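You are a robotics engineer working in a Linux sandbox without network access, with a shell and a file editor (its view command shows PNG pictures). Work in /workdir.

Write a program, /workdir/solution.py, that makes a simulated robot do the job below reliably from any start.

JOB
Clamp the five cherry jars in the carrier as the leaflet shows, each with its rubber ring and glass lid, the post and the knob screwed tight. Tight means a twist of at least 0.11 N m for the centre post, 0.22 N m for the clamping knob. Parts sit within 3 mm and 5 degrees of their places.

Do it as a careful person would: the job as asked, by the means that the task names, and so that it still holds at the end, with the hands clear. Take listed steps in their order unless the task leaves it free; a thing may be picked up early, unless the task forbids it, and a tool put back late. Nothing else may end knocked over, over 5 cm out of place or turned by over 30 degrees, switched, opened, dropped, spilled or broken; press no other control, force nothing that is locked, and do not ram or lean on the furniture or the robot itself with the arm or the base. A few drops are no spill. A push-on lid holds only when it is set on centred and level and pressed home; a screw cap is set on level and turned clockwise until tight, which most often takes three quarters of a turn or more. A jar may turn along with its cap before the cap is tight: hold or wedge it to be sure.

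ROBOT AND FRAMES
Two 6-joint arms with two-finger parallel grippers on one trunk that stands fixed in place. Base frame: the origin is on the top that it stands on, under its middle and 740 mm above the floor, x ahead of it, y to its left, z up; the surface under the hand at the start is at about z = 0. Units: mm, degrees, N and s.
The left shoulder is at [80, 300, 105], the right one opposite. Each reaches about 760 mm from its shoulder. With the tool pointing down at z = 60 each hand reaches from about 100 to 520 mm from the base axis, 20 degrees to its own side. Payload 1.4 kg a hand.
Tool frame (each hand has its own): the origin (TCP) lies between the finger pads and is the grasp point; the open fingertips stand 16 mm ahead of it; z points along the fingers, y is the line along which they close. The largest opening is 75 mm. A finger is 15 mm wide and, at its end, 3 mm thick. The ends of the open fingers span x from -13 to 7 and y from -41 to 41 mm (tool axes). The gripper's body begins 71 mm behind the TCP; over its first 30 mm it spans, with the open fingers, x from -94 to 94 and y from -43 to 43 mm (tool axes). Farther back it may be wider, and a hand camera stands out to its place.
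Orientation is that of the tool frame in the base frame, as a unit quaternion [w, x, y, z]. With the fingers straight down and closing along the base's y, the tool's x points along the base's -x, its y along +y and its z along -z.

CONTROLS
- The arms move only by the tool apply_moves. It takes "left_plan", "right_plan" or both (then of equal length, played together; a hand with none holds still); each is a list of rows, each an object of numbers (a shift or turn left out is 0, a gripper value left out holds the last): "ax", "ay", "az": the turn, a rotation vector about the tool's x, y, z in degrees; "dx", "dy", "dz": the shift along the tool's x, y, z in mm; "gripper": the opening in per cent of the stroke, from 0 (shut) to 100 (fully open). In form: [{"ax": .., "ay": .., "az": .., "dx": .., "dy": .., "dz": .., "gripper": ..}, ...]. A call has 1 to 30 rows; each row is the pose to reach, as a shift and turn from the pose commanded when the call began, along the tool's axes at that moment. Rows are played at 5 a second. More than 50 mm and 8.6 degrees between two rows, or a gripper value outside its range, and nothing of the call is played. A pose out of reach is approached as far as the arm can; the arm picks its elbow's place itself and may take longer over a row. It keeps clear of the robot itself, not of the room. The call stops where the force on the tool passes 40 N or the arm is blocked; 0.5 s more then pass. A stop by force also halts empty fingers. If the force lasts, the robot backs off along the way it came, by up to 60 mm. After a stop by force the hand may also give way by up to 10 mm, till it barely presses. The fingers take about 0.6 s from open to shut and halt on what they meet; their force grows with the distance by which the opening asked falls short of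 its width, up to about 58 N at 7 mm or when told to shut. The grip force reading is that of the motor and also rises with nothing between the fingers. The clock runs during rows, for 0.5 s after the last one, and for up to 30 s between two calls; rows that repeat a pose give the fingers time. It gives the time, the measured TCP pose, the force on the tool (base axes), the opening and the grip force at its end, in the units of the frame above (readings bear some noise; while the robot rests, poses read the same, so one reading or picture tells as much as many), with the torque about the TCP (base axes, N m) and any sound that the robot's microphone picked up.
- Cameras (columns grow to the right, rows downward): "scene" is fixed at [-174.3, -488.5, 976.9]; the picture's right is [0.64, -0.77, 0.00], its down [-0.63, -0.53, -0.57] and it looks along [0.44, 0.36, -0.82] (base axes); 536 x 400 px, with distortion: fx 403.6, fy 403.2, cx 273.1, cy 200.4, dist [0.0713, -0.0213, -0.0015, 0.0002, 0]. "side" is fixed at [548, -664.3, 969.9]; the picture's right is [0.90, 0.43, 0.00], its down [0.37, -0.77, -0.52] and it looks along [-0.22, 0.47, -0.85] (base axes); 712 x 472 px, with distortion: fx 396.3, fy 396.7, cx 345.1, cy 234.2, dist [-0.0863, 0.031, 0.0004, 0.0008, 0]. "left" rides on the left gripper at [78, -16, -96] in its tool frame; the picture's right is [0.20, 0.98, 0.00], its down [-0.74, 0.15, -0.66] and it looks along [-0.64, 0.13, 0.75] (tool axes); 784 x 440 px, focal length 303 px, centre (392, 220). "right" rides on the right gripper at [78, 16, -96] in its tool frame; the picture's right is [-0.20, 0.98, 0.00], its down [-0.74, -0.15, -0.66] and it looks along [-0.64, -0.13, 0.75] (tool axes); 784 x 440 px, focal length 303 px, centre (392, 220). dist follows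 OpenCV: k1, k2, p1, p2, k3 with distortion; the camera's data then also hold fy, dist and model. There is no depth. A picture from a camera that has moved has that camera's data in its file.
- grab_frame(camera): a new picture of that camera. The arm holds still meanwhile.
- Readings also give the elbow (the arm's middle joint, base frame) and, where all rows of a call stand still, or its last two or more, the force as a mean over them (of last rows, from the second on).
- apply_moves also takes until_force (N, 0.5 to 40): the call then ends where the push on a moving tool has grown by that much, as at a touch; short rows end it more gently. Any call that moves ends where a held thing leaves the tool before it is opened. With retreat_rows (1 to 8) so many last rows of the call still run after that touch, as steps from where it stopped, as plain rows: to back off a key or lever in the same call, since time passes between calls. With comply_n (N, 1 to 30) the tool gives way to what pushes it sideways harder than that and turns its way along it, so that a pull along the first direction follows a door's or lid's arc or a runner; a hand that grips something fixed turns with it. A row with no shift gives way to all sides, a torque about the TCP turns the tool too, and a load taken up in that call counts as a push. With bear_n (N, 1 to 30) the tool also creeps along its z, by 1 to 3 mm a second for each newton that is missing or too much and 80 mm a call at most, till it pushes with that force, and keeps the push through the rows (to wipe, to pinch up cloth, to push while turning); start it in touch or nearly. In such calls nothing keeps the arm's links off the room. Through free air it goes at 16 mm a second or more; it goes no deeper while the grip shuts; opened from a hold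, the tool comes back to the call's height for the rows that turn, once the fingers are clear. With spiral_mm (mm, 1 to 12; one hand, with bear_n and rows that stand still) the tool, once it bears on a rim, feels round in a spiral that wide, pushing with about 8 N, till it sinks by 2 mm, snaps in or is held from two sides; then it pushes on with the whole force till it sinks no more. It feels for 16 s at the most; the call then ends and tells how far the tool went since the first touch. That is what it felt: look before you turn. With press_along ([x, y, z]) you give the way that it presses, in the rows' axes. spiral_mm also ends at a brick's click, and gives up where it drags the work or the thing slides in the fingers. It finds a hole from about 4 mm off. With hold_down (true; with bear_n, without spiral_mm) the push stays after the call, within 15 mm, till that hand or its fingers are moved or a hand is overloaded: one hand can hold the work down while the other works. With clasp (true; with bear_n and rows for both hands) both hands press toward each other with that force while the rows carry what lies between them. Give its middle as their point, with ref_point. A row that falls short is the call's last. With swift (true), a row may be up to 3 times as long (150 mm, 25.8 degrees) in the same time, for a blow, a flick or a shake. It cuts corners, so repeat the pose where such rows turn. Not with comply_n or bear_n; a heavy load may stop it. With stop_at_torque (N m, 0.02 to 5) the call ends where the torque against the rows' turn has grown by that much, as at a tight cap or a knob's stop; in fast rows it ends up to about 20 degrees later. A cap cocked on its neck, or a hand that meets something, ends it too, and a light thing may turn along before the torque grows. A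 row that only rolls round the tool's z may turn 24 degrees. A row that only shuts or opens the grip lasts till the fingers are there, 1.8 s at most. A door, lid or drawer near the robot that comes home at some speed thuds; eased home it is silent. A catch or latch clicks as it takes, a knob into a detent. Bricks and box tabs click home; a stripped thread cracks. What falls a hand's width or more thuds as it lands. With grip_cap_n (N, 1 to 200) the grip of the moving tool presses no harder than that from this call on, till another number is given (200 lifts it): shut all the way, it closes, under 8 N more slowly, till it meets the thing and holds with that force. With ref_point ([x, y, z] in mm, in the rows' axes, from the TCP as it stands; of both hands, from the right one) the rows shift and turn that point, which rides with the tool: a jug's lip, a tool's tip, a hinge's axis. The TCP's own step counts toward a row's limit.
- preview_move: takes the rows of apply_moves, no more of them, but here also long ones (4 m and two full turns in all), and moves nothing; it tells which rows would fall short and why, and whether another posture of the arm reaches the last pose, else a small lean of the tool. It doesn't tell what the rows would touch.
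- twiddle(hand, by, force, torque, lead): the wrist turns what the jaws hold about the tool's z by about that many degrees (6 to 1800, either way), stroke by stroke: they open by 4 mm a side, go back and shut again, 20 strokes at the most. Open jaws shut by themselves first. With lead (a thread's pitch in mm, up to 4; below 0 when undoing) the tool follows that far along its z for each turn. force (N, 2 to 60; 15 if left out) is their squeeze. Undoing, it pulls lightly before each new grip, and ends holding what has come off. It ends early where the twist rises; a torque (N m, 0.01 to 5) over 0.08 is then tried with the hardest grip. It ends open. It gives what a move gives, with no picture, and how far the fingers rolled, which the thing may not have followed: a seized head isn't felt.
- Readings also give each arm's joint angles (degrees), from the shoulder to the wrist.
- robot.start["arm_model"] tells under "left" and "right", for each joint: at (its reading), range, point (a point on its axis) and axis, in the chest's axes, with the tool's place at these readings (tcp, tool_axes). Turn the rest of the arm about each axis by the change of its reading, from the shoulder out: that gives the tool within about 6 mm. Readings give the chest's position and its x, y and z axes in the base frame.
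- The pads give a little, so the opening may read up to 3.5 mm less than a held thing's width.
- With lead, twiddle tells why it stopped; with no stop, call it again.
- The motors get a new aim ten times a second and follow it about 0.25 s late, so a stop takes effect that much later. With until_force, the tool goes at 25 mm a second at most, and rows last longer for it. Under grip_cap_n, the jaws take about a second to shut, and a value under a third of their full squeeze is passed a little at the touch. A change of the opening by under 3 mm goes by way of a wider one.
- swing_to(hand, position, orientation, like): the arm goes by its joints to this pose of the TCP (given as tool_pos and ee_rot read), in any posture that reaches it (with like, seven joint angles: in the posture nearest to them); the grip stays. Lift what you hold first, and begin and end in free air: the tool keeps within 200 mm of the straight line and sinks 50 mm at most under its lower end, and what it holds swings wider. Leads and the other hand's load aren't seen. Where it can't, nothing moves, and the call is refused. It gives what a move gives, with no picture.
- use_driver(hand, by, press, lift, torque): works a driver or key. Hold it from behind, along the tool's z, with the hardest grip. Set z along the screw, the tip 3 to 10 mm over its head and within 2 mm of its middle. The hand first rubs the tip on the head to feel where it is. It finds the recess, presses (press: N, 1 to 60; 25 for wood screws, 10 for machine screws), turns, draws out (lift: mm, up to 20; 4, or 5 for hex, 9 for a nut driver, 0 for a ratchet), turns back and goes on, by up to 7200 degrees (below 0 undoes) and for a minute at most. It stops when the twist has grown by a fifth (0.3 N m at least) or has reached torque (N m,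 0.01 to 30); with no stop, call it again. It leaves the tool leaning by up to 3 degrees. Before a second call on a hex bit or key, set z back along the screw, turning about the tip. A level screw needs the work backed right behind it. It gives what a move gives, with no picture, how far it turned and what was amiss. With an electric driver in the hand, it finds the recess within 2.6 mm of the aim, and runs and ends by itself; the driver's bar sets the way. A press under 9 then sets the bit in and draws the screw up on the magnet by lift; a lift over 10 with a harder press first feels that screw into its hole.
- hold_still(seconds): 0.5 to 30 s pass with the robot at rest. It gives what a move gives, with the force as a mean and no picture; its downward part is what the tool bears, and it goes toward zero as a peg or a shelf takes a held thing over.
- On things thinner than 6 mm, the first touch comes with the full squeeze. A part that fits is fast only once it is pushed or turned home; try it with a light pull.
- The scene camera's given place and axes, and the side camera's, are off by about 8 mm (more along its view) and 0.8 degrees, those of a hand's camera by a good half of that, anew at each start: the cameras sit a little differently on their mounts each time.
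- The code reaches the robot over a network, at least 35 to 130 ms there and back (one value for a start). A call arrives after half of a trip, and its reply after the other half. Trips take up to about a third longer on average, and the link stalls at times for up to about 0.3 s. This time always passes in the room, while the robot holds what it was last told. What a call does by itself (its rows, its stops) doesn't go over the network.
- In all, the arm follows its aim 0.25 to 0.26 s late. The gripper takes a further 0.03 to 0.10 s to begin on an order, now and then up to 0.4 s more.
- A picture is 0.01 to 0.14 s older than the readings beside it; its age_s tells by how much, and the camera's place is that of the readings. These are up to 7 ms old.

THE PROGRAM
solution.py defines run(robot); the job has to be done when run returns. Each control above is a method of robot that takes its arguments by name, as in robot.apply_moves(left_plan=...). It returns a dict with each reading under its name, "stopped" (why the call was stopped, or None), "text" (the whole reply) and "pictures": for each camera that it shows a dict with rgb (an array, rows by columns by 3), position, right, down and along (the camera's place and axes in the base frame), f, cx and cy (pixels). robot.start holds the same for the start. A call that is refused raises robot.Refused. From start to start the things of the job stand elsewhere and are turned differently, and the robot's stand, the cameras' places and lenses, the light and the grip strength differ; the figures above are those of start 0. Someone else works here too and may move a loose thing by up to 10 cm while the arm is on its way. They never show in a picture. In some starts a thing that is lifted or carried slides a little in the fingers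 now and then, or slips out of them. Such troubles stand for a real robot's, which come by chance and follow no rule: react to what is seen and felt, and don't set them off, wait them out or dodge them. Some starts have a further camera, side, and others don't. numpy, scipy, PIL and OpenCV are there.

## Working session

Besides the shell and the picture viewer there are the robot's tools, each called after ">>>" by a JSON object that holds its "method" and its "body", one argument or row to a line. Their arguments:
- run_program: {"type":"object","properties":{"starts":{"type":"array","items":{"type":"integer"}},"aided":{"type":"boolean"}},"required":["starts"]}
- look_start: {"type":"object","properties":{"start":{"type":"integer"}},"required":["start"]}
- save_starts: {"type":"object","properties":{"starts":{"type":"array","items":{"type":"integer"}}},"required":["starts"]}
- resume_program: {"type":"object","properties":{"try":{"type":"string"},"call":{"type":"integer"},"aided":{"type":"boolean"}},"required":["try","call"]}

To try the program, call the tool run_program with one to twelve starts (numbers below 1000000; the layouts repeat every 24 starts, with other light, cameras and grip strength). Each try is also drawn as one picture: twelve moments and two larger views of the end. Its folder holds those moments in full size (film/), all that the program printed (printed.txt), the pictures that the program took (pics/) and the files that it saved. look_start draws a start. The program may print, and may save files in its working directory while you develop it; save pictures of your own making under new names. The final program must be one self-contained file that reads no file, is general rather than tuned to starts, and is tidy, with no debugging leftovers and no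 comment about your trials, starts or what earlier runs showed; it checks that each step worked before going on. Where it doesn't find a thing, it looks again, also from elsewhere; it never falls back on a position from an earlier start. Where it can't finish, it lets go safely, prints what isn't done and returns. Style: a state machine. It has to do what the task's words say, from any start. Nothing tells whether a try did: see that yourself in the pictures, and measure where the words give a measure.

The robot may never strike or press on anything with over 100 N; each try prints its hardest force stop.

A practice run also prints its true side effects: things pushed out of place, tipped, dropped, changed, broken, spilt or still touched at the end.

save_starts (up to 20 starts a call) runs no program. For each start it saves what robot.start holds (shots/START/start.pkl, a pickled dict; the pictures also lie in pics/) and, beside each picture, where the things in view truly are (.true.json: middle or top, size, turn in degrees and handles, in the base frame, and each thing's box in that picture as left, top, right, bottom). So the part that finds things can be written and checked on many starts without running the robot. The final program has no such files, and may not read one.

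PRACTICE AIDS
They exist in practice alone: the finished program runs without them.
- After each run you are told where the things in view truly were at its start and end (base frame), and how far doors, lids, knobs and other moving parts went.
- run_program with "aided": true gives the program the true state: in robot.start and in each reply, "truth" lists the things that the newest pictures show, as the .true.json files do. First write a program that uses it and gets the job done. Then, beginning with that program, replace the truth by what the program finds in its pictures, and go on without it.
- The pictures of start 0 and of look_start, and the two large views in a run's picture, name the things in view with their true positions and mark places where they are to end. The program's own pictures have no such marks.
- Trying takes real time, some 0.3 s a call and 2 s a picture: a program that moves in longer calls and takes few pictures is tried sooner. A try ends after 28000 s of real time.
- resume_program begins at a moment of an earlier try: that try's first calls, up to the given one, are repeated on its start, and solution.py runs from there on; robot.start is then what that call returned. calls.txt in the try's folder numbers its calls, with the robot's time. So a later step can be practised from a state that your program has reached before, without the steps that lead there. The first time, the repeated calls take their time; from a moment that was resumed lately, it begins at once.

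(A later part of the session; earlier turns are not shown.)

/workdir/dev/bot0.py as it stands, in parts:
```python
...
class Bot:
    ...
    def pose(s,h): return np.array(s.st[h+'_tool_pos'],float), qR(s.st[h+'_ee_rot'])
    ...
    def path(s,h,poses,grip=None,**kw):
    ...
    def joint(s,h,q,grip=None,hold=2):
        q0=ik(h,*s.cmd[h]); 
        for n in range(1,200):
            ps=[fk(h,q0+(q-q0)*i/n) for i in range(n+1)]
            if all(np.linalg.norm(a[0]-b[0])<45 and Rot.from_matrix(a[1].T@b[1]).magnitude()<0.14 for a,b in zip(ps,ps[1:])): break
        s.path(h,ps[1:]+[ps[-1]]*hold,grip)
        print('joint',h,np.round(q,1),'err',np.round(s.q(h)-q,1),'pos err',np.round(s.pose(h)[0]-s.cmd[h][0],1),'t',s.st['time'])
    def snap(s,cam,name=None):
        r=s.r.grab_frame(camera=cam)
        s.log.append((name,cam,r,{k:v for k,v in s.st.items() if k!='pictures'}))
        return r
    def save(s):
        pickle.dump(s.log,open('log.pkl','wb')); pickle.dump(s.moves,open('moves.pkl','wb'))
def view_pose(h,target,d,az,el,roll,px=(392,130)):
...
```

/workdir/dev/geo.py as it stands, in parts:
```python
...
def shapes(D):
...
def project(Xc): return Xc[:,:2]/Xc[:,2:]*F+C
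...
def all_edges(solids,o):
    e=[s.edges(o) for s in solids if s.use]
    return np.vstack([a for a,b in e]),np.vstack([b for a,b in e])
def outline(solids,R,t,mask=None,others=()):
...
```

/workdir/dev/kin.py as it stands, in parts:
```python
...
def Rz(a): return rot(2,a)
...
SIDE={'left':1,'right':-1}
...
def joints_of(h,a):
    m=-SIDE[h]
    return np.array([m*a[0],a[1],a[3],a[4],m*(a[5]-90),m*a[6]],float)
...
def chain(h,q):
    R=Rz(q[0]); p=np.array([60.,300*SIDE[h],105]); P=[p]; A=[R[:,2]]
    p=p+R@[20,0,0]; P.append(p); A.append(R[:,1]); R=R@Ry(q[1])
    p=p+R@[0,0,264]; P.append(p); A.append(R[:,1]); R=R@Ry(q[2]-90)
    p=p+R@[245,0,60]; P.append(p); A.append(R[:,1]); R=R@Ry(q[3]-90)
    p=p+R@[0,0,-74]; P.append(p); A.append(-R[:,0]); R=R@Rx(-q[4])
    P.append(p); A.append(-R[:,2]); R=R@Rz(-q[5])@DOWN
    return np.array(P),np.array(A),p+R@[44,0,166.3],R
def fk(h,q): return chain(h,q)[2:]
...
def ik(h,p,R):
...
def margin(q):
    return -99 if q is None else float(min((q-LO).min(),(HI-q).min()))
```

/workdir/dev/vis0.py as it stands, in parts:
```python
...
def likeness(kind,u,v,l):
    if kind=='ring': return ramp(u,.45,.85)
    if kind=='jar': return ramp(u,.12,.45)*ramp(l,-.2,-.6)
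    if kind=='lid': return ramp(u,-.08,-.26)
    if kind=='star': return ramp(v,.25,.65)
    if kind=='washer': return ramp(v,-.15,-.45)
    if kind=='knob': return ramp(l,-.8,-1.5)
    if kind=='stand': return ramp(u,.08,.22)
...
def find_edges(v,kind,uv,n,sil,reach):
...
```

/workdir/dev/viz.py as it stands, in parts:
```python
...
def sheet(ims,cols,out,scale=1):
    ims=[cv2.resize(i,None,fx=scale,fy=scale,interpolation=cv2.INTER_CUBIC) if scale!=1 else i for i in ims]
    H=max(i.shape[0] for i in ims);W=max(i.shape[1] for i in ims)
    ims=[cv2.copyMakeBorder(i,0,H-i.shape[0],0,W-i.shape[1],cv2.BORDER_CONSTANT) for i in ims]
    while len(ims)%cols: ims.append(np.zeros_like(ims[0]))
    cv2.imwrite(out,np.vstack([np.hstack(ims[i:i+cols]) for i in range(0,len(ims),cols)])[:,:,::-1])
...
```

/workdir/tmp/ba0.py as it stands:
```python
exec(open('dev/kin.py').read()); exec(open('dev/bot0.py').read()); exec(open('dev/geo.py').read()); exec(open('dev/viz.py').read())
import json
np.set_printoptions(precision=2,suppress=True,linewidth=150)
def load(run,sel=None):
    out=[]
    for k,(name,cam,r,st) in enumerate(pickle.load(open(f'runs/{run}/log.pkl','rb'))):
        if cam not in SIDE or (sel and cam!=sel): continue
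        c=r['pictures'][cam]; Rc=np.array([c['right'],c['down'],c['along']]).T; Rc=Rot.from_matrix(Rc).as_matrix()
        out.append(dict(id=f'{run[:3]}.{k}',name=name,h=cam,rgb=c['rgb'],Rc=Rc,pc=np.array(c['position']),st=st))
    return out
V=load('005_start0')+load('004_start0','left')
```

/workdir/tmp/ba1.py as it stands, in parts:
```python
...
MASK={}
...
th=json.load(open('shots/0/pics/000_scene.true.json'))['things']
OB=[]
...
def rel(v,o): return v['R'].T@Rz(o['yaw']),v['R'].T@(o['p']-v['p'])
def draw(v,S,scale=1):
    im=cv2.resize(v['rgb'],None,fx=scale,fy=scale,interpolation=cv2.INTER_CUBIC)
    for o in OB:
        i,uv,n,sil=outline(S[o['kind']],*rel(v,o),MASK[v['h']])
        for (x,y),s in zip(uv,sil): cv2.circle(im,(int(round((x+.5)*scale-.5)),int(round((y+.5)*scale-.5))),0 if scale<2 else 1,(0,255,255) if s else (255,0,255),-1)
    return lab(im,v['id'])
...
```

View /workdir/tmp/a.png

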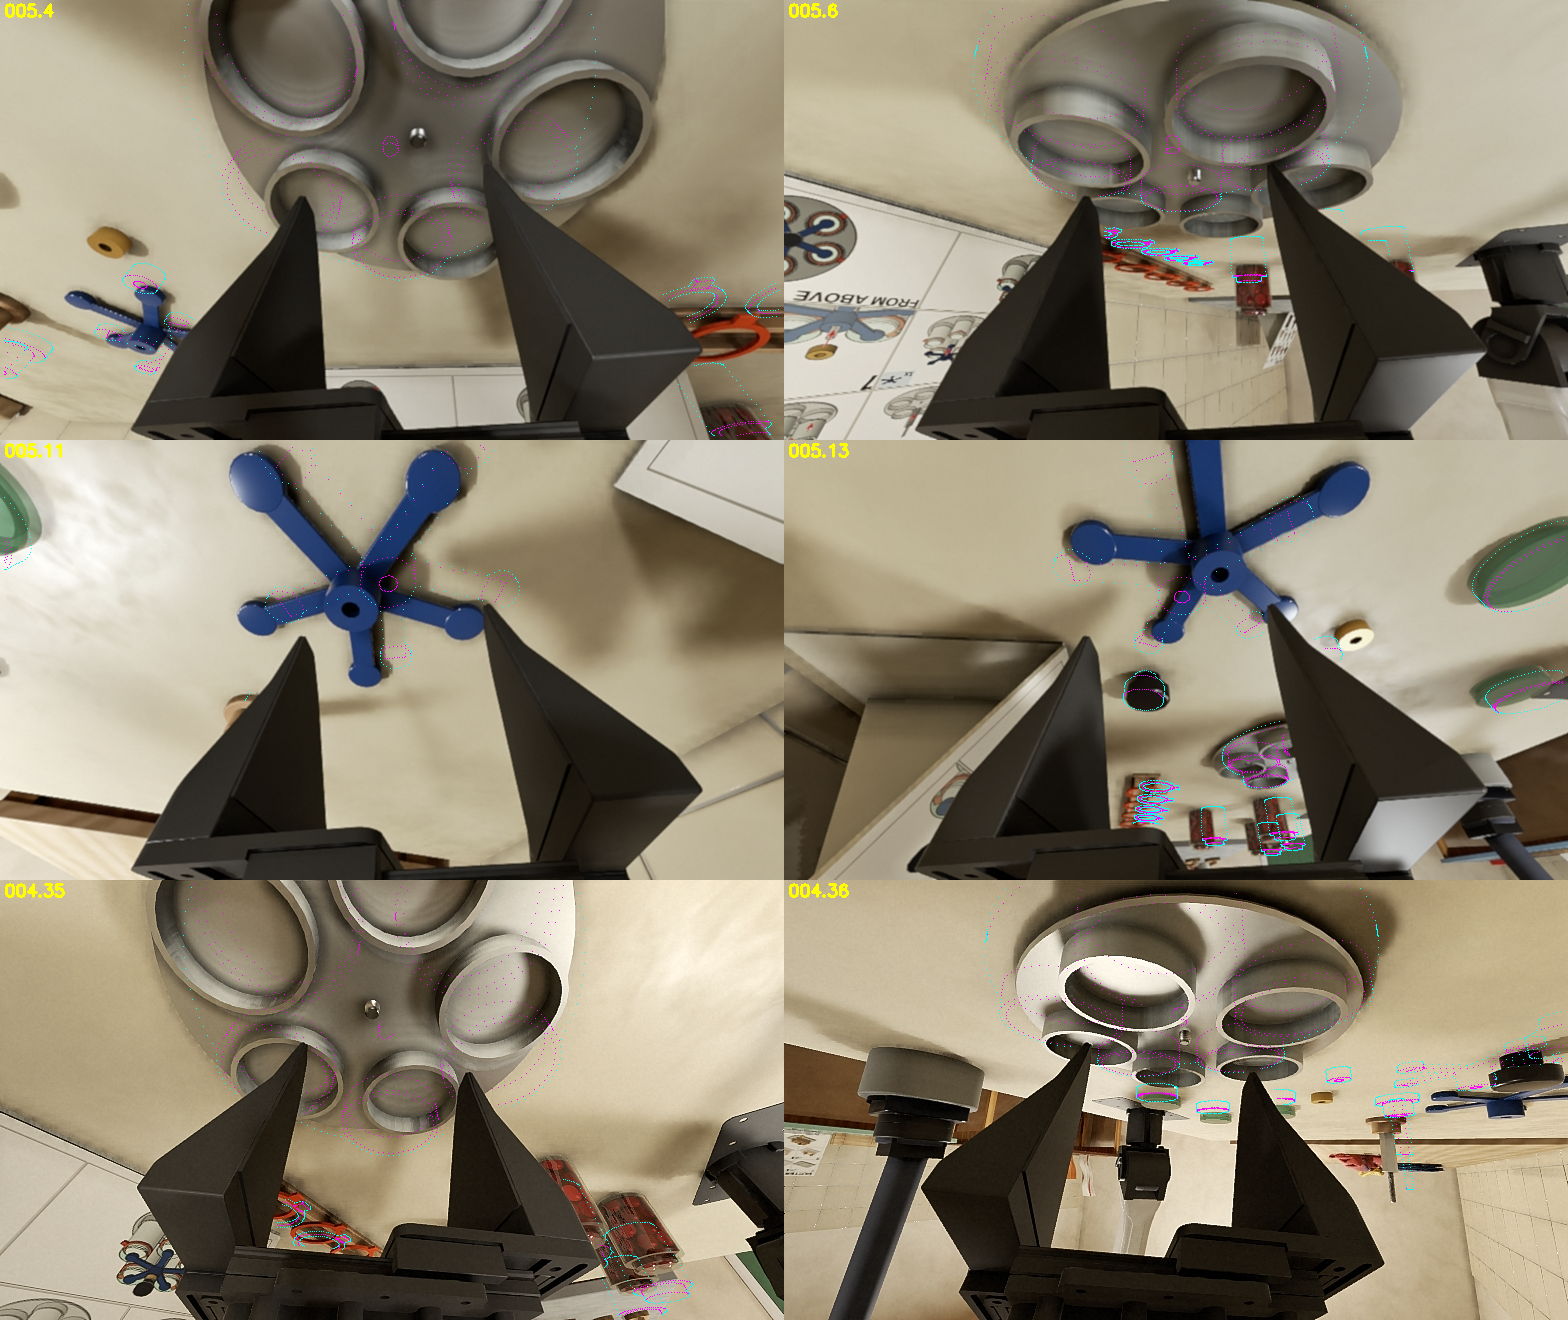

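```bash
cd /workdir && cat > tmp/ba2.py <<'E'
__name__='x'
exec(open('/workdir/tmp/ba1.py').read())
CAM={'left':(np.array([78.2,-16.2,-96.5]),Rot.from_rotvec([-34.352,-27.964,74.695],degrees=True).as_matrix()),'right':(np.array([78.2,16.2,-96.5]),Rot.from_rotvec([-29.501,-36.25,96.817],degrees=True).as_matrix())}
for v in V:
    h=v['h']; R=v['Rc']@CAM[h][1].T; v['q']=ik(h,v['pc']-R@CAM[h][0],R)
    v['qs']=joints_of(h,v['st'][h+'_joint angles'])
def campose(h,q,th):
    p,R=fk(h,q+th[:6]); return R@Rot.from_rotvec(th[9:12],degrees=True).as_matrix()@CAM[h][1],p+R@(CAM[h][0]+th[6:9])
HZ=dict(ring=1.5,jar=35,lid=6.5,star=6,washer=6,knob=14,stand=12)
blobs=[]
for v in V:
    if v['name']=='leaf': continue
    for kind in ('lid','jar','ring','washer','knob','star'):
        s=likeness(kind,*v['uvl'])
        if kind=='jar': s=s*(cv2.dilate(likeness('ring',*v['uvl'])*(v['uvl'][2]>-.9),np.ones((3,3)))<.9)
        if kind=='knob': s=s*(np.abs(v['uvl'][0])<.2)*(np.abs(v['uvl'][1])<.3)
        if kind=='washer': s=s*(v['uvl'][0]<.3)
        m=cv2.morphologyEx((s>.5).astype(np.uint8),cv2.MORPH_CLOSE,np.ones((3,3)))
        n,lb,st,ce=cv2.connectedComponentsWithStats(m)
        for j in range(1,n):
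            x,y,w,hh,a=st[j]
            if a<60 or x<2 or y<2 or x+w>782 or y+hh>438 or MASK[v['h']][lb==j].any(): continue
            blobs.append((v,kind,np.array([x+w/2-.5,y+hh/2-.5]),max(w,hh)))
SZ=dict(ring=60,jar=75,lid=57,star=145,washer=25,knob=38)
free=[o for o in OB if o['p0'] is None][:3]
TH={h:np.zeros(12) for h in SIDE}
for gate in (60,40,25,15,10):
    pairs=[]
    for v,kind,uv,sz in blobs:
        R,p=campose(v['h'],v['q'],TH[v['h']]); best=None
        for o in OB:
            if o['kind']!=kind: continue
            X=R.T@(o['p']+[0,0,HZ[kind]]-p)
            if X[2]<60 or not .7<sz/(SZ[kind]*F/X[2])<1.5: continue
            d=np.linalg.norm(project(X[None])[0]-uv)
            if d<gate*(2 if kind=='star' else 1) and (best is None or d<best[0]): best=(d,o)
        if best: pairs.append((v,best[1],uv))
    def res(x):
        T={'left':x[:12],'right':x[12:24]}
        for k,o in enumerate(free): o['p'][:2]=x[24+2*k:26+2*k]
        cp={id(v):campose(v['h'],v['q'],T[v['h']]) for v in V}
        r=[(project((cp[id(v)][0].T@(o['p']+[0,0,HZ[o['kind']]]-cp[id(v)][1]))[None])[0]-uv)/(8 if o['kind']=='star' else 2) for v,o,uv in pairs]
        sg=np.array([3]*6+[4]*3+[1]*3)
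        return np.r_[np.concatenate(r),x[:12]/sg,x[12:24]/sg]
    x=least_squares(res,np.r_[TH['left'],TH['right'],np.concatenate([o['p'][:2] for o in free])],loss='soft_l1',max_nfev=15).x; r=res(x)
    TH={'left':x[:12],'right':x[12:24]}
    print(gate,len(pairs),np.median(np.abs(r))*2,x)
for v in V: v['R'],v['p']=campose(v['h'],v['q'],TH[v['h']])
print(np.array([v['q']-v['qs'] for v in V]).std(0))
pickle.dump(([ (v['R'],v['p'],v['q']) for v in V],OB),open('tmp/ba2.pkl','wb'))
S=shapes(DIM)
OB[0]['yaw']+=90
sheet([draw(V[i],S) for i in (4,11,20,33)],2,'tmp/a.png')
E
python3 tmp/ba2.py
```

```text
60 94 3.4806505553960285 [   0.6     3.26   -5.26    5.26   -0.37    0.85   -0.17    1.25   -2.29    0.33    0.85    0.12    1.26    2.18   -4.19    5.11    1.     -0.04
   -1.7    -0.72   13.61    0.39   -0.23   -0.6   467.92 -340.31  349.17 -280.7   496.05 -215.59]
40 90 2.637258787297462 [   0.32    3.21   -5.17    5.29   -0.58    0.91    0.03    1.64   -1.24    0.4     0.62   -0.11    0.89    1.85   -3.32    4.87    0.92   -1.13
   -2.72   -2.15   15.38    0.14   -0.39    0.09  445.59 -342.5   346.84 -284.51  494.87 -217.56]
25 87 2.4077502455885593 [   0.38    3.44   -5.39    5.48   -0.54    0.79   -0.85    1.32   -2.57    0.44    0.75   -0.07    0.97    1.9    -3.46    5.01    0.97   -1.07
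   -2.51   -2.02   15.72    0.24   -0.42    0.09  449.32 -341.76  346.97 -284.1   494.96 -217.31]
15 75 1.9480825627253275 [   0.43    3.65   -5.56    5.67   -0.55    0.71   -1.34    0.67   -3.63    0.35    0.79    0.01    1.05    1.53   -2.92    4.56    1.13   -0.91
   -1.81   -2.89   14.41    0.05   -0.59    0.19  449.24 -342.61  346.99 -284.1   495.67 -216.18]
10 62 1.6660948289219633 [   0.61    3.72   -4.71    4.8    -0.69    0.66   -3.59   -0.05   -8.19    0.52    0.73    0.13    1.5     2.2    -3.2     4.65    1.46   -0.77
   -3.35   -3.43   10.66    0.24   -0.51    0.22  455.4  -343.54  347.11 -282.88  496.09 -214.27]
[0.09 0.11 0.15 0.13 0.05 0.09]
```

View /workdir/tmp/a.png

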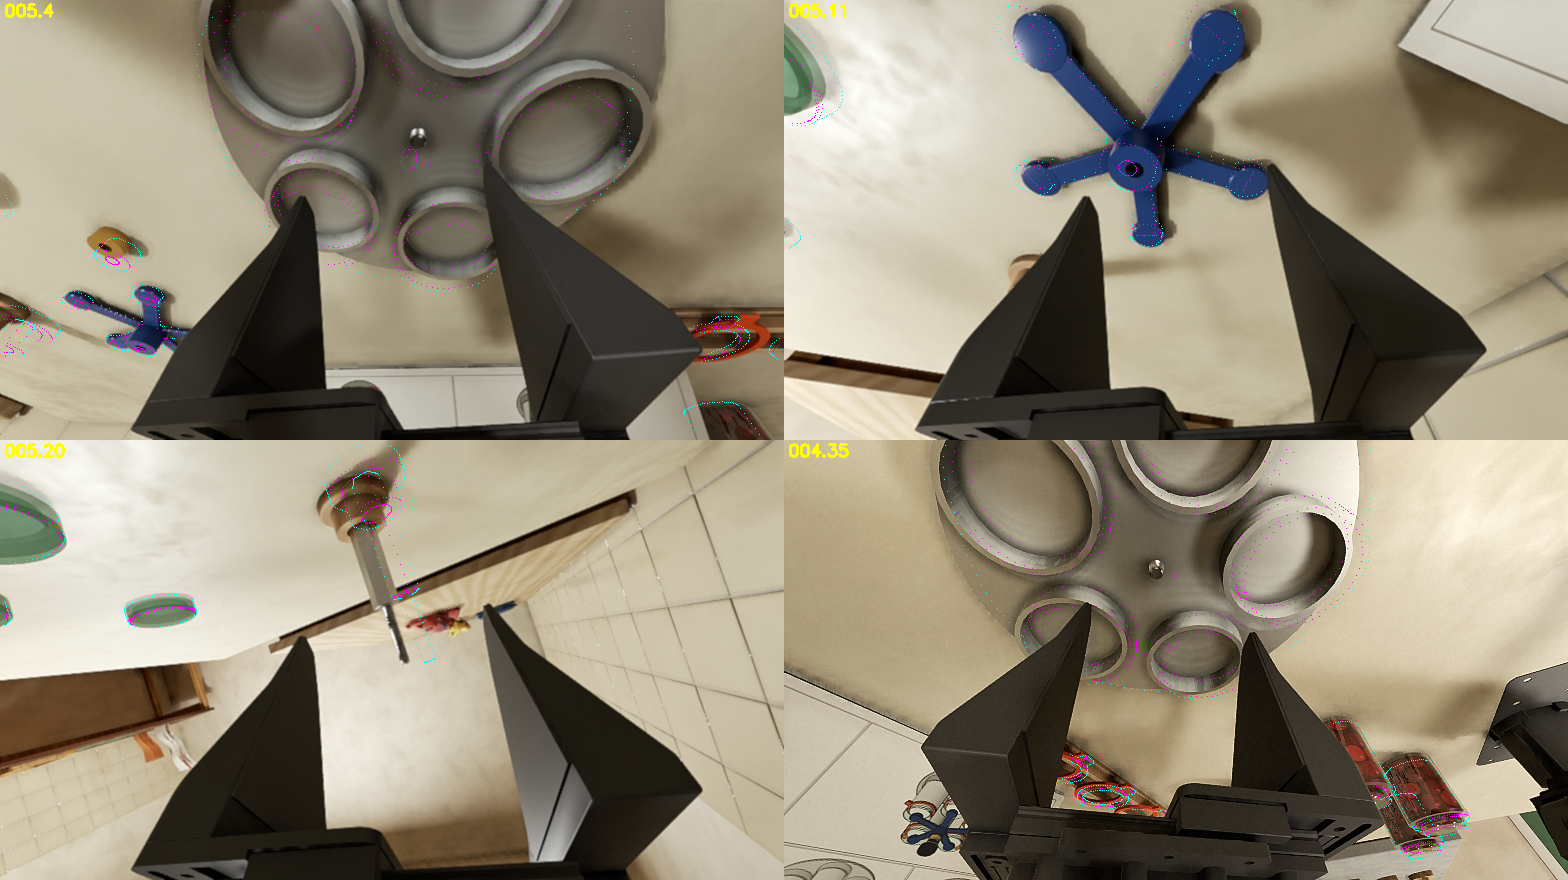

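```bash
cd /workdir && cat > tmp/ba3.py <<'E'
__name__='x'
exec(open('/workdir/tmp/ba1.py').read())
a,OB=pickle.load(open('tmp/ba2.pkl','rb'))
for v,(R,p,q) in zip(V,a): v['R'],v['p'],v['q']=R,p,q; v['R0'],v['p0']=R.copy(),p.copy()
V=[v for v in V if v['name']!='leaf']
OB[0]['yaw']+=90
for o in OB[-2:]: o['p'][:2]=[422,-490]
OB[-5]['p'][:2]=[468,-342]
D=dict(DIM); KEYS=[k for k in D if k not in('az0','jz0','bb','wb','hb')]
D0=dict(D)
def measure(reach,S):
    M=[]
    for vi,v in enumerate(V):
        rels=[rel(v,o) for o in OB]
        for oi,o in enumerate(OB):
            R,t=rels[oi]
            if t[2]<30 or t[2]>800: continue
            oth=[(S[b['kind']],)+rels[j] for j,b in enumerate(OB) if j!=oi and np.linalg.norm(rels[j][1])<np.linalg.norm(t)+60 and (rels[j][1]@t)/np.linalg.norm(t)/np.linalg.norm(rels[j][1])>.85]
            i,uv,n,sil=outline(S[o['kind']],R,t,MASK[v['h']],oth)
            if len(i)<10: continue
            if o['kind'] in('carrier','post') and t[2]>330: continue
            d,ok=find_edges(v,o['kind'],uv,n,sil,max(2,min(reach,reach*200/t[2])))
            if ok.sum()<8: continue
            M.append((vi,oi,i[ok],(uv+d[:,None]*n)[ok],n[ok]))
    return M
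def step(M,dims,c):
    S=shapes(D); nv=len(V)*6; no=len(OB)*3; N=nv+no+len(KEYS)
    H=np.zeros((N,N)); g=np.zeros(N); Sd={k:shapes({**D,k:D[k]+.01}) for k in KEYS} if dims else {}
    stats={}
    for vi,oi,i,uv,n in M:
        v,o=V[vi],OB[oi]; R,t=rel(v,o); oo=-R.T@t
        X=all_edges(S[o['kind']],oo)[0][i]; Xc=X@R.T+t; P=project(Xc)
        r=((P-uv)*n).sum(1); G=np.c_[n*F,-((P-C)*n).sum(1)]/Xc[:,2:]
        Gw=G@v['R'].T; Xw=Xc@v['R'].T
        J=[-Gw,-np.cross(Xw,Gw)*np.pi/180,Gw[:,:2],np.cross(X@Rz(o['yaw']).T,Gw)[:,2:]*np.pi/180]; idx=list(range(vi*6,vi*6+6))+list(range(nv+oi*3,nv+oi*3+3))
        for j,k in enumerate(KEYS):
            if not dims or k[0] not in dict(carrier='cs',jar='j',lid='l',ring='r',star='hap',washer='w',knob='k',stand='b',post='xt')[o['kind']]: continue
            dX=(all_edges(Sd[k][o['kind']],oo)[0][i]-X)/.01
            J.append(((dX@R.T)*G).sum(1)[:,None]); idx.append(nv+no+j)
        J=np.hstack(J); w=1/(1+(r/c)**2)**2*min(1,200/t[2])*(.3 if o['kind'] in('jar','stand') else 1)
        H[np.ix_(idx,idx)]+=J.T@(J*w[:,None]); g[idx]+=J.T@(w*r); stats.setdefault(o['kind'],[]).append(np.abs(r))
    pr=np.r_[np.concatenate([np.r_[v['p']-v['p0'],Rot.from_matrix(v['R']@v['R0'].T).as_rotvec(degrees=True)] for v in V]),np.concatenate([np.r_[o['p'][:2]-(o['p0'][:2] if o['p0'] is not None else o['p'][:2]),0] for o in OB]),[D[k]-D0[k] for k in KEYS]]
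    W=np.r_[np.tile([1/8**2]*3+[1/2**2]*3,len(V)),np.concatenate([[30 if o['p0'] is not None else .01]*2+[.01] for o in OB]),[1e4 if k in('cR','ch','hh','lh2') else .1 for k in KEYS]]
    x=-np.linalg.solve(H+np.diag(W),g+W*pr); cov=np.linalg.inv(H+np.diag(W))
    for vi,v in enumerate(V):
        v['p']=v['p']+x[vi*6:vi*6+3]; v['R']=Rot.from_rotvec(x[vi*6+3:vi*6+6],degrees=True).as_matrix()@v['R']; v['cov']=cov[vi*6:vi*6+6,vi*6:vi*6+6]
    for oi,o in enumerate(OB): o['p'][:2]+=x[nv+oi*3:nv+oi*3+2]; o['yaw']+=x[nv+oi*3+2]
    if dims:
        for j,k in enumerate(KEYS): D[k]+=x[nv+no+j]
    return {k:round(float(np.median(np.concatenate(s))),2) for k,s in stats.items()}
for it,reach in enumerate([20,20,16,14,12,10,8,8,6,6,5,4,4,3,3,3,3]):
    M=measure(reach,shapes(D))
    for k in range(2): st=step(M,it>3,max(reach*.6,1.5))
    print(reach,st)
print({k:round(float(v),2) for k,v in D.items()})
for o in OB: print(o['kind'],o['p'],round(o['yaw'],1),None if o['p0'] is None else (o['p']-o['p0'])[:2],end='|')
pickle.dump(([{k:v[k] for k in('R','p','q','cov','h','id','Rc','pc','st')} for v in V],OB,D),open('tmp/ba3.pkl','wb'))
S=shapes(D)
sheet([draw(V[i],S)[:300,150:630] for i in (0,2,4,8,11,14,15,19,22,25,29,30)],4,'tmp/a.png')
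E
time python3 tmp/ba3.py
```

```text
20 {'carrier': 5.4, 'jar': 2.79, 'ring': 1.81, 'star': 2.92, 'washer': 2.08, 'stand': 4.75, 'lid': 3.04, 'knob': 2.49, 'post': 6.6}
20 {'carrier': 4.28, 'jar': 2.36, 'ring': 0.75, 'star': 1.65, 'washer': 1.36, 'stand': 2.33, 'lid': 2.36, 'knob': 1.7, 'post': 4.23}
16 {'carrier': 3.25, 'jar': 1.81, 'ring': 0.62, 'star': 1.58, 'washer': 1.37, 'stand': 1.77, 'lid': 2.07, 'knob': 1.47, 'post': 3.03}
14 {'carrier': 2.55, 'jar': 1.65, 'ring': 0.57, 'star': 1.5, 'washer': 1.29, 'stand': 1.65, 'lid': 1.89, 'knob': 1.45, 'post': 2.64}
12 {'carrier': 2.13, 'jar': 1.47, 'ring': 0.45, 'star': 1.03, 'washer': 0.9, 'stand': 1.12, 'lid': 1.2, 'knob': 0.93, 'post': 2.1}
10 {'carrier': 1.96, 'jar': 1.38, 'ring': 0.41, 'star': 0.89, 'washer': 0.8, 'stand': 1.04, 'lid': 1.07, 'knob': 0.76, 'post': 1.79}
8 {'carrier': 1.74, 'jar': 1.15, 'ring': 0.35, 'star': 0.8, 'washer': 0.72, 'stand': 0.98, 'lid': 0.87, 'knob': 0.66, 'post': 1.56}
8 {'carrier': 1.71, 'jar': 1.12, 'ring': 0.34, 'star': 0.76, 'washer': 0.65, 'stand': 0.91, 'lid': 0.81, 'knob': 0.62, 'post': 1.46}
6 {'carrier': 1.42, 'jar': 1.04, 'ring': 0.31, 'star': 0.67, 'washer': 0.58, 'stand': 0.89, 'lid': 0.67, 'knob': 0.52, 'post': 1.23}
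6 {'carrier': 1.24, 'jar': 0.89, 'ring': 0.29, 'star': 0.65, 'washer': 0.52, 'stand': 0.86, 'lid': 0.66, 'knob': 0.5, 'post': 1.16}
5 {'carrier': 1.02, 'jar': 0.78, 'ring': 0.27, 'star': 0.61, 'washer': 0.48, 'stand': 0.81, 'lid': 0.62, 'knob': 0.45, 'post': 0.94}
4 {'carrier': 0.84, 'jar': 0.7, 'ring': 0.26, 'star': 0.57, 'washer': 0.45, 'stand': 0.72, 'lid': 0.55, 'knob': 0.41, 'post': 0.82}
4 {'carrier': 0.77, 'jar': 0.64, 'ring': 0.25, 'star': 0.55, 'washer': 0.45, 'stand': 0.71, 'lid': 0.54, 'knob': 0.4, 'post': 0.77}
3 {'carrier': 0.7, 'jar': 0.59, 'ring': 0.25, 'star': 0.52, 'washer': 0.41, 'stand': 0.62, 'lid': 0.5, 'knob': 0.36, 'post': 0.61}
3 {'carrier': 0.68, 'jar': 0.56, 'ring': 0.25, 'star': 0.52, 'washer': 0.38, 'stand': 0.59, 'lid': 0.46, 'knob': 0.35, 'post': 0.58}
3 {'carrier': 0.66, 'jar': 0.52, 'ring': 0.25, 'star': 0.52, 'washer': 0.35, 'stand': 0.6, 'lid': 0.43, 'knob': 0.35, 'post': 0.59}
3 {'carrier': 0.66, 'jar': 0.52, 'ring': 0.25, 'star': 0.52, 'washer': 0.33, 'stand': 0.6, 'lid': 0.41, 'knob': 0.35, 'post': 0.58}
{'cR': 103.99, 'cz': 7.49, 'cP': 66.35, 'cri': 29.21, 'cro': 29.18, 'ch': 21.99, 'sr': 2.93, 'sz': 15.86, 'jr': 25.39, 'jz0': 3.0, 'jz1': 62.12, 'jn': 19.33, 'jz2': 70.93, 'lr': 28.0, 'lh': 10.94, 'lr2': 25.53, 'lh2': 13.0, 'rr': 28.42, 'ri': 23.0, 'rh': 2.92, 'rt': 37.49, 'rw': 11.33, 'hr': 13.36, 'hh': 24.0, 'hb': 4.5, 'aw': 11.67, 'az0': 2.0, 'az1': 6.35, 'pR': 66.22, 'pr': 11.42, 'ph': 5.87, 'wr': 12.03, 'wh': 9.39, 'wb': 4.5, 'kr': 18.12, 'kz': 12.53, 'kh': 23.05, 'kn': 10.74, 'br': 28.14, 'bh': 5.32, 'b2': 20.19, 'b2h': 21.55, 'bb': 11.0, 'xr': 6.78, 'xh': 82.82, 'tr': 3.16, 'th': 130.39}
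carrier [302.21 -48.06   0.  ] 9.6 [ 0.21 -0.06]|jar [365.85 282.08   0.  ] -44.7 [-0.15  0.08]|ring [517.26 393.48  16.  ] 176.0 [-0.23 -0.2 ]|lid [ 183.99 -499.05    0.  ] 129.0 [-0.01 -0.05]|jar [248.1  194.09   0.  ] 110.5 [0.1  0.09]|ring [511.57 313.7   16.  ] 176.0 [0.08 0.01]|lid [ 161.99 -372.12    0.  ] -10.2 [-0.01 -0.12]|jar [692.08 242.88   0.  ] -159.2 [ 0.08 -0.12]|ring [505.91 233.9   16.  ] 176.1 [0.43 0.22]|lid [ 647.98 -426.17    0.  ] -78.2 [-0.02 -0.17]|jar [179.91 326.98   0.  ] -124.6 [-0.09 -0.02]|ring [500.27 154.2   16.  ] 175.8 [-0.22  0.51]|lid [ 149.89 -226.12    0.  ] -308.4 [-0.11 -0.12]|jar [195.96 427.97   0.  ] 39.3 [-0.04 -0.03]|ring [494.59  74.65  16.  ] 175.8 [ 0.1  -0.04]|lid [ 274.84 -352.97    0.  ] -180.4 [-0.16  0.03]|star [ 468.54 -344.13    0.  ] -0.4 None|washer [ 350.04 -286.34    0.  ] -56.8 None|knob [ 500.28 -216.63    0.  ] -70.0 None|stand [ 414.22 -493.55    0.  ] 30.0 None|post [ 419.55 -490.91    0.  ] -19.6 None|
real	0m28.336s
user	0m31.551s
sys	0m0.492s
```

View /workdir/tmp/a.png

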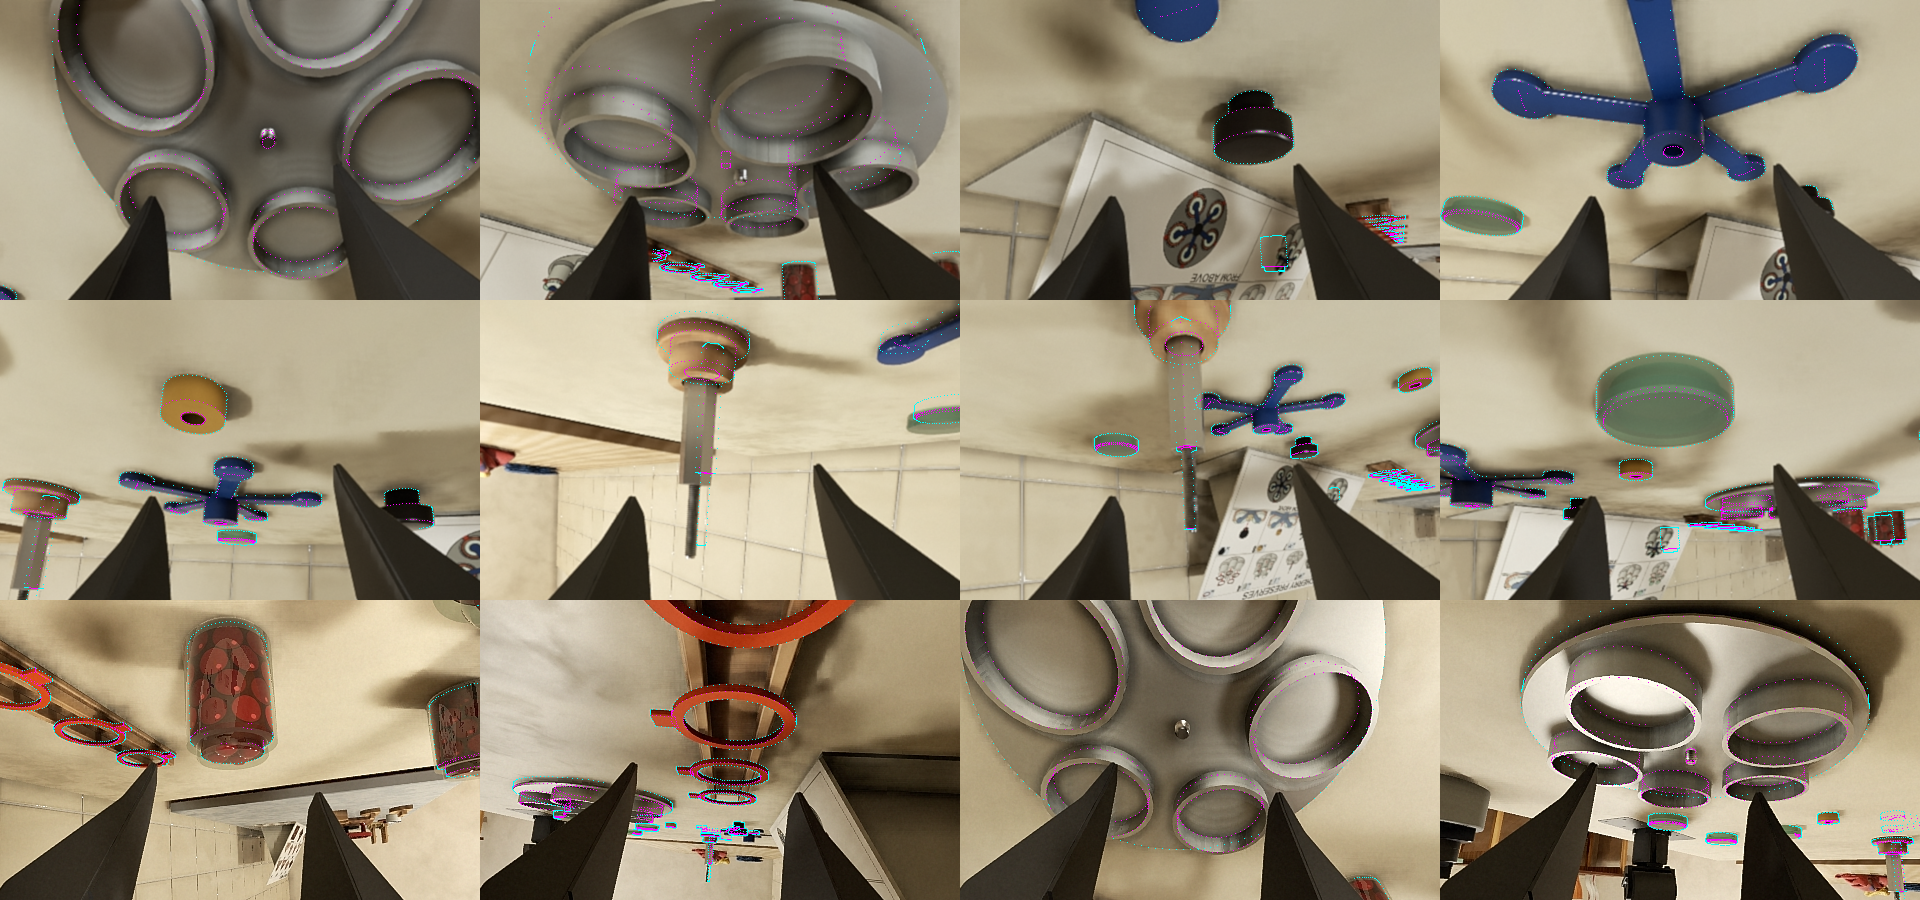

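```bash
cd /workdir && cat > tmp/t.py <<'E'
exec(open('dev/kin.py').read()); import pickle
from scipy.optimize import least_squares
np.set_printoptions(precision=2,suppress=True,linewidth=170)
CAM={'left':(np.array([78.2,-16.2,-96.5]),Rot.from_rotvec([-34.352,-27.964,74.695],degrees=True).as_matrix()),'right':(np.array([78.2,16.2,-96.5]),Rot.from_rotvec([-29.501,-36.25,96.817],degrees=True).as_matrix())}
V,OB,D=pickle.load(open('tmp/ba3.pkl','rb'))
def grav(h,q):
    P,A,p,R=chain(h,q)
    ms=[(1.4,(P[1]+P[2])/2,1),(1.0,(P[2]+P[3])/2,2),(.45,(P[3]+P[4])/2,3),(.35,P[4]+R@[0,0,20],4),(.7,P[4]+R@[5,0,80],5)]
    return np.array([sum(m*A[j]@np.cross((c-P[j])/1000,[0,0,-9.81]) for m,c,k in ms if k>=j) for j in range(6)])
for v in V:
    h=v['h']; R=v['R']@CAM[h][1].T; q=ik(h,v['p']-R@CAM[h][0],R)
    p0,R0=fk(h,v['q'])
    print(v['id'],v['q'].round(0),q-v['q'],grav(h,v['q'])[1:5],'tcp',(v['p']-R@CAM[h][0]-p0).round(0),Rot.from_matrix(Rz(-q[0])@R@R0.T@Rz(q[0])).as_rotvec(degrees=True).round(1),np.sqrt(np.diag(v['cov'])[:3].sum()).round(1))
E
python3 tmp/t.py
```

```text
005.4 [41. 25. 88. 67. -0. 43.] [-1.03  4.24 -3.72  3.54  2.11 -3.77] [ 8.39  4.86 -0.02  0.03] tcp [  8. -12.  -9.] [-2.   4.1  2.8] 0.2
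005.5 [  33.   18.   94.   72.  -26. -113.] [ 3.38  0.27  0.9  -0.81  3.21  2.56] [ 7.33  4.79 -0.11  0.24] tcp [-10.   6.  -7.] [-3.4  1.5  1.3] 0.3
005.6 [ 43. -12. 132.  28.  -9. -25.] [ 0.88  6.47 -6.04  4.86  2.34 -0.01] [3.82 5.55 0.79 0.07] tcp [ 7.  4. -5.] [-2.   5.3 -0.3] 0.3
005.7 [ 66.  27.  85.  80.  35. 100.] [-2.55  1.95 -0.92  1.41  2.77 -4.92] [ 8.37  4.59 -0.3  -0.32] tcp [ 17. -17.  -3.] [-1.9  5.3  1.9] 0.2
005.8 [ -0.  21.  98.  33. -31. -55.] [ 1.65  4.66 -4.92  3.66  1.42 -1.15] [8.39 5.46 0.68 0.26] tcp [  7.   9. -13.] [-1.7  2.8  1.9] 0.6
005.9 [27. 45. 58. 77. 47. 79.] [-1.17  4.23 -6.29  4.4   1.37 -4.19] [10.76  4.94 -0.01 -0.43] tcp [  5. -12.  -2.] [-1.4  5.4  1.7] 0.5
005.10 [  24.   47.   55.   83.   19. -108.] [-0.06  4.   -5.01  3.92  0.37 -3.  ] [10.9   4.82 -0.12 -0.23] tcp [ 3.  1. -9.] [-0.1  3.9  2.8] 0.6
005.11 [-9. 42. 59. 77.  2. 55.] [ 1.05  3.56 -3.76  3.18  1.57 -1.67] [10.53  4.97  0.02  0.01] tcp [ -2.   3. -10.] [-1.5  3.1  2.7] 0.8
005.12 [-10.  14. 103.  38. -18. -46.] [ 1.9   4.14 -2.99  1.82  1.46 -0.33] [7.44 5.42 0.61 0.16] tcp [  6.   8. -14.] [-1.4  2.9  1.6] 0.3
005.13 [  -5.   35.   67.   79.  -10. -111.] [ 1.4   3.75 -3.95  3.54  0.56 -1.06] [ 9.69  4.93 -0.02  0.08] tcp [  1.   9. -10.] [-0.5  3.2  2.5] 0.4
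005.14 [  3.   3. 121.  19.  13.   6.] [ 0.05  4.76 -3.01  1.55  0.84 -2.  ] [ 5.94  5.57  0.91 -0.11] tcp [  6.  -3. -14.] [-1.8  3.8  1.1] 0.3
005.15 [ 16.  -7. 134.  22.  26.  26.] [-1.2   5.14 -2.88  1.06  0.42 -3.27] [ 4.26  5.32  0.75 -0.22] tcp [  6.  -8. -11.] [-1.9  4.7  1.2] 0.3
005.16 [  -8.   11.  111.   63.  -37. -111.] [ 2.46  2.86 -1.94  0.83  0.55  0.64] [ 6.18  4.57 -0.12  0.34] tcp [ 2. 11. -7.] [-0.6  2.1  2. ] 0.3
005.17 [  1.   9. 105.  69.   6. 111.] [ 0.5   3.25 -1.64  2.16  0.97 -2.25] [ 6.06  4.79 -0.08 -0.03] tcp [-5.  0. -9.] [-0.7  4.   2.8] 0.5
005.18 [ -8. -14. 134.  12.  33.  16.] [ 2.76  4.15 -1.29  0.72  4.77  0.16] [ 3.82  5.8   1.05 -0.22] tcp [  3.   4. -11.] [-3.1  3.6 -0.8] 1.1
005.19 [ -51.   21.   82.   77.  -45. -102.] [ 3.15  1.48 -0.04 -0.15  0.11  2.08] [7.87 4.96 0.01 0.41] tcp [12. 17. -9.] [-0.1  2.8  1.7] 0.5
005.20 [  2.  21.  84.  76.  49. 112.] [-0.34  4.95 -6.02  4.87  0.18 -3.03] [ 7.92  4.91 -0.03 -0.45] tcp [ 4. -2. -5.] [-0.1  6.1  1.6] 0.8
005.21 [-31.  -3. 104.  50. -10. -28.] [ 2.91  3.73 -1.7   1.73  2.25  0.43] [5.27 5.66 0.72 0.08] tcp [  7.   9. -14.] [-1.7  3.9  1.5] 0.6
005.22 [-14.  -9. 128.  57.  15.  65.] [ 4.62  4.5  -0.81  1.36  4.96  3.  ] [ 3.63  4.88  0.1  -0.13] tcp [ -2.   4. -12.] [-4.7  4.3  1.6] 0.7
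005.23 [ -41.  -11.  134.   63.  -43. -111.] [ 5.9   1.15  1.03 -3.63 -0.52  5.27] [ 2.89  4.53 -0.14  0.39] tcp [ 9. 19. -8.] [0.3 2.1 2. ] 0.3
005.24 [   5.    1.  118.   75.    4. -110.] [ 1.16  3.29 -1.07  0.82  0.33 -1.41] [ 4.51  4.43 -0.35 -0.07] tcp [ 2.  4. -7.] [0.1 3.1 2.6] 0.4
004.27 [-8.  8. 97. 70.  5. 53.] [ 0.9   2.86 -4.2   4.93 -0.66  1.24] [ 6.25  5.05  0.11 -0.02] tcp [-1.  7.  5.] [ 0.8  3.5 -0.3] 0.4
004.28 [-29.   9. 100.  78. -41. -90.] [-0.36  2.67 -3.11  4.06 -0.36 -0.32] [ 6.09  4.73 -0.19  0.37] tcp [-1. -0.  2.] [ 0.4  3.4 -0.2] 0.5
004.29 [   1.    7.   96.   81.   -4. -112.] [-1.41  3.07 -4.55  4.64 -0.34 -0.91] [ 5.83  4.88 -0.07  0.01] tcp [ 0. -6.  4.] [ 0.4  3.1 -0.5] 0.7
004.30 [ -9. -24. 128.  43. -10. -15.] [-0.31  0.9  -0.23  2.45 -0.65  0.27] [2.43 5.74 0.8  0.08] tcp [-8.  2. -6.] [ 0.7  3.2 -0.2] 1.0
004.31 [  2.  41.  66.  79.  41. 109.] [ 0.7   5.28 -9.16  7.56 -0.83  1.13] [10.29  4.81 -0.13 -0.38] tcp [5. 8. 0.] [ 0.7  2.9 -0.3] 0.3
004.32 [-30.  40.  73.  72. -56. -85.] [-0.5   3.01 -4.54  5.48 -0.39 -0.22] [10.07  4.78 -0.11  0.49] tcp [-2. -2.  0.] [ 0.4  3.8 -0.4] 0.2
004.33 [   3.   33.   78.   70.   10. -110.] [-0.73  3.08 -6.18  6.12 -0.6  -0.37] [ 9.36  4.89 -0.02 -0.14] tcp [ 0. -4.  5.] [ 0.6  3.1 -0.4] 0.6
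004.34 [-11.  21.  93.  38.  -6.   0.] [ 0.33  1.46 -2.59  4.76 -0.5   0.75] [8.54 5.55 0.68 0.05] tcp [-7.  6. -1.] [ 0.8  3.7 -0.1] 0.3
004.35 [ -50.   33.   75.   72.   -2. -101.] [ 0.64  2.43 -4.5   5.78 -0.79  1.19] [ 9.4   4.93 -0.01 -0.02] tcp [1. 9. 3.] [ 0.8  3.7 -0.6] 0.3
004.36 [-39.  24.  89.  62.  37.  95.] [ 1.88  3.74 -5.81  7.4  -1.45  3.11] [ 8.41  4.99  0.11 -0.35] tcp [10. 13. -1.] [ 1.6  3.4 -0.6] 0.3
```

```bash
cd /workdir && cat dev/kin.py dev/bot0.py > solution.py; cat >> solution.py <<'E'
def grip(b,h,g): b.path(h,[b.cmd[h]]*5,grip=g)
def run(robot):
    b=Bot(robot)
    for h in SIDE:
        b.joint(h,np.array([0,10,70,70,0,0.]))
        b.joint(h,np.array([SIDE[h]*70,0,90,85,0,0.]))
        for g in (100,75,50,25,0,100):
            grip(b,h,g); b.snap(h,f'open{g}')
        b.joint(h,np.array([0,0,70,70,0,0.]))
    if robot.start['truth'][0]['centre'][0]==302:
        b.joint('right',np.array([0,-20,90,-10,0,0.]))
        b.joint('left',np.array([-45,0,80,50,0,0.]))
        p,R=b.pose('left'); t=p-R[:,2]*50
        best=None
        for az in range(-130,-30,5):
          for roll in range(-180,180,15):
            for el in (0,10,20):
                q=ik('right',*view_pose('right',t,290,az,el,roll,(392,140)))
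                if margin(q)>5 and (best is None or abs(az+100)+el+abs(q[5])/10<best[0]): best=(abs(az+100)+el+abs(q[5])/10,q)
        b.joint('right',best[1])
        for r in (0,45,90,-45,-90):
            b.joint('left',np.array([-45,0,80,50,0,r]),hold=3); b.snap('right',f'roll{r}')
        grip(b,'left',0); b.snap('right','shut')
        b.joint('left',np.array([-45,0,80,50,0,90.]),hold=3); b.snap('right','shut')
    b.save()
E
```

```text
(no output)
```

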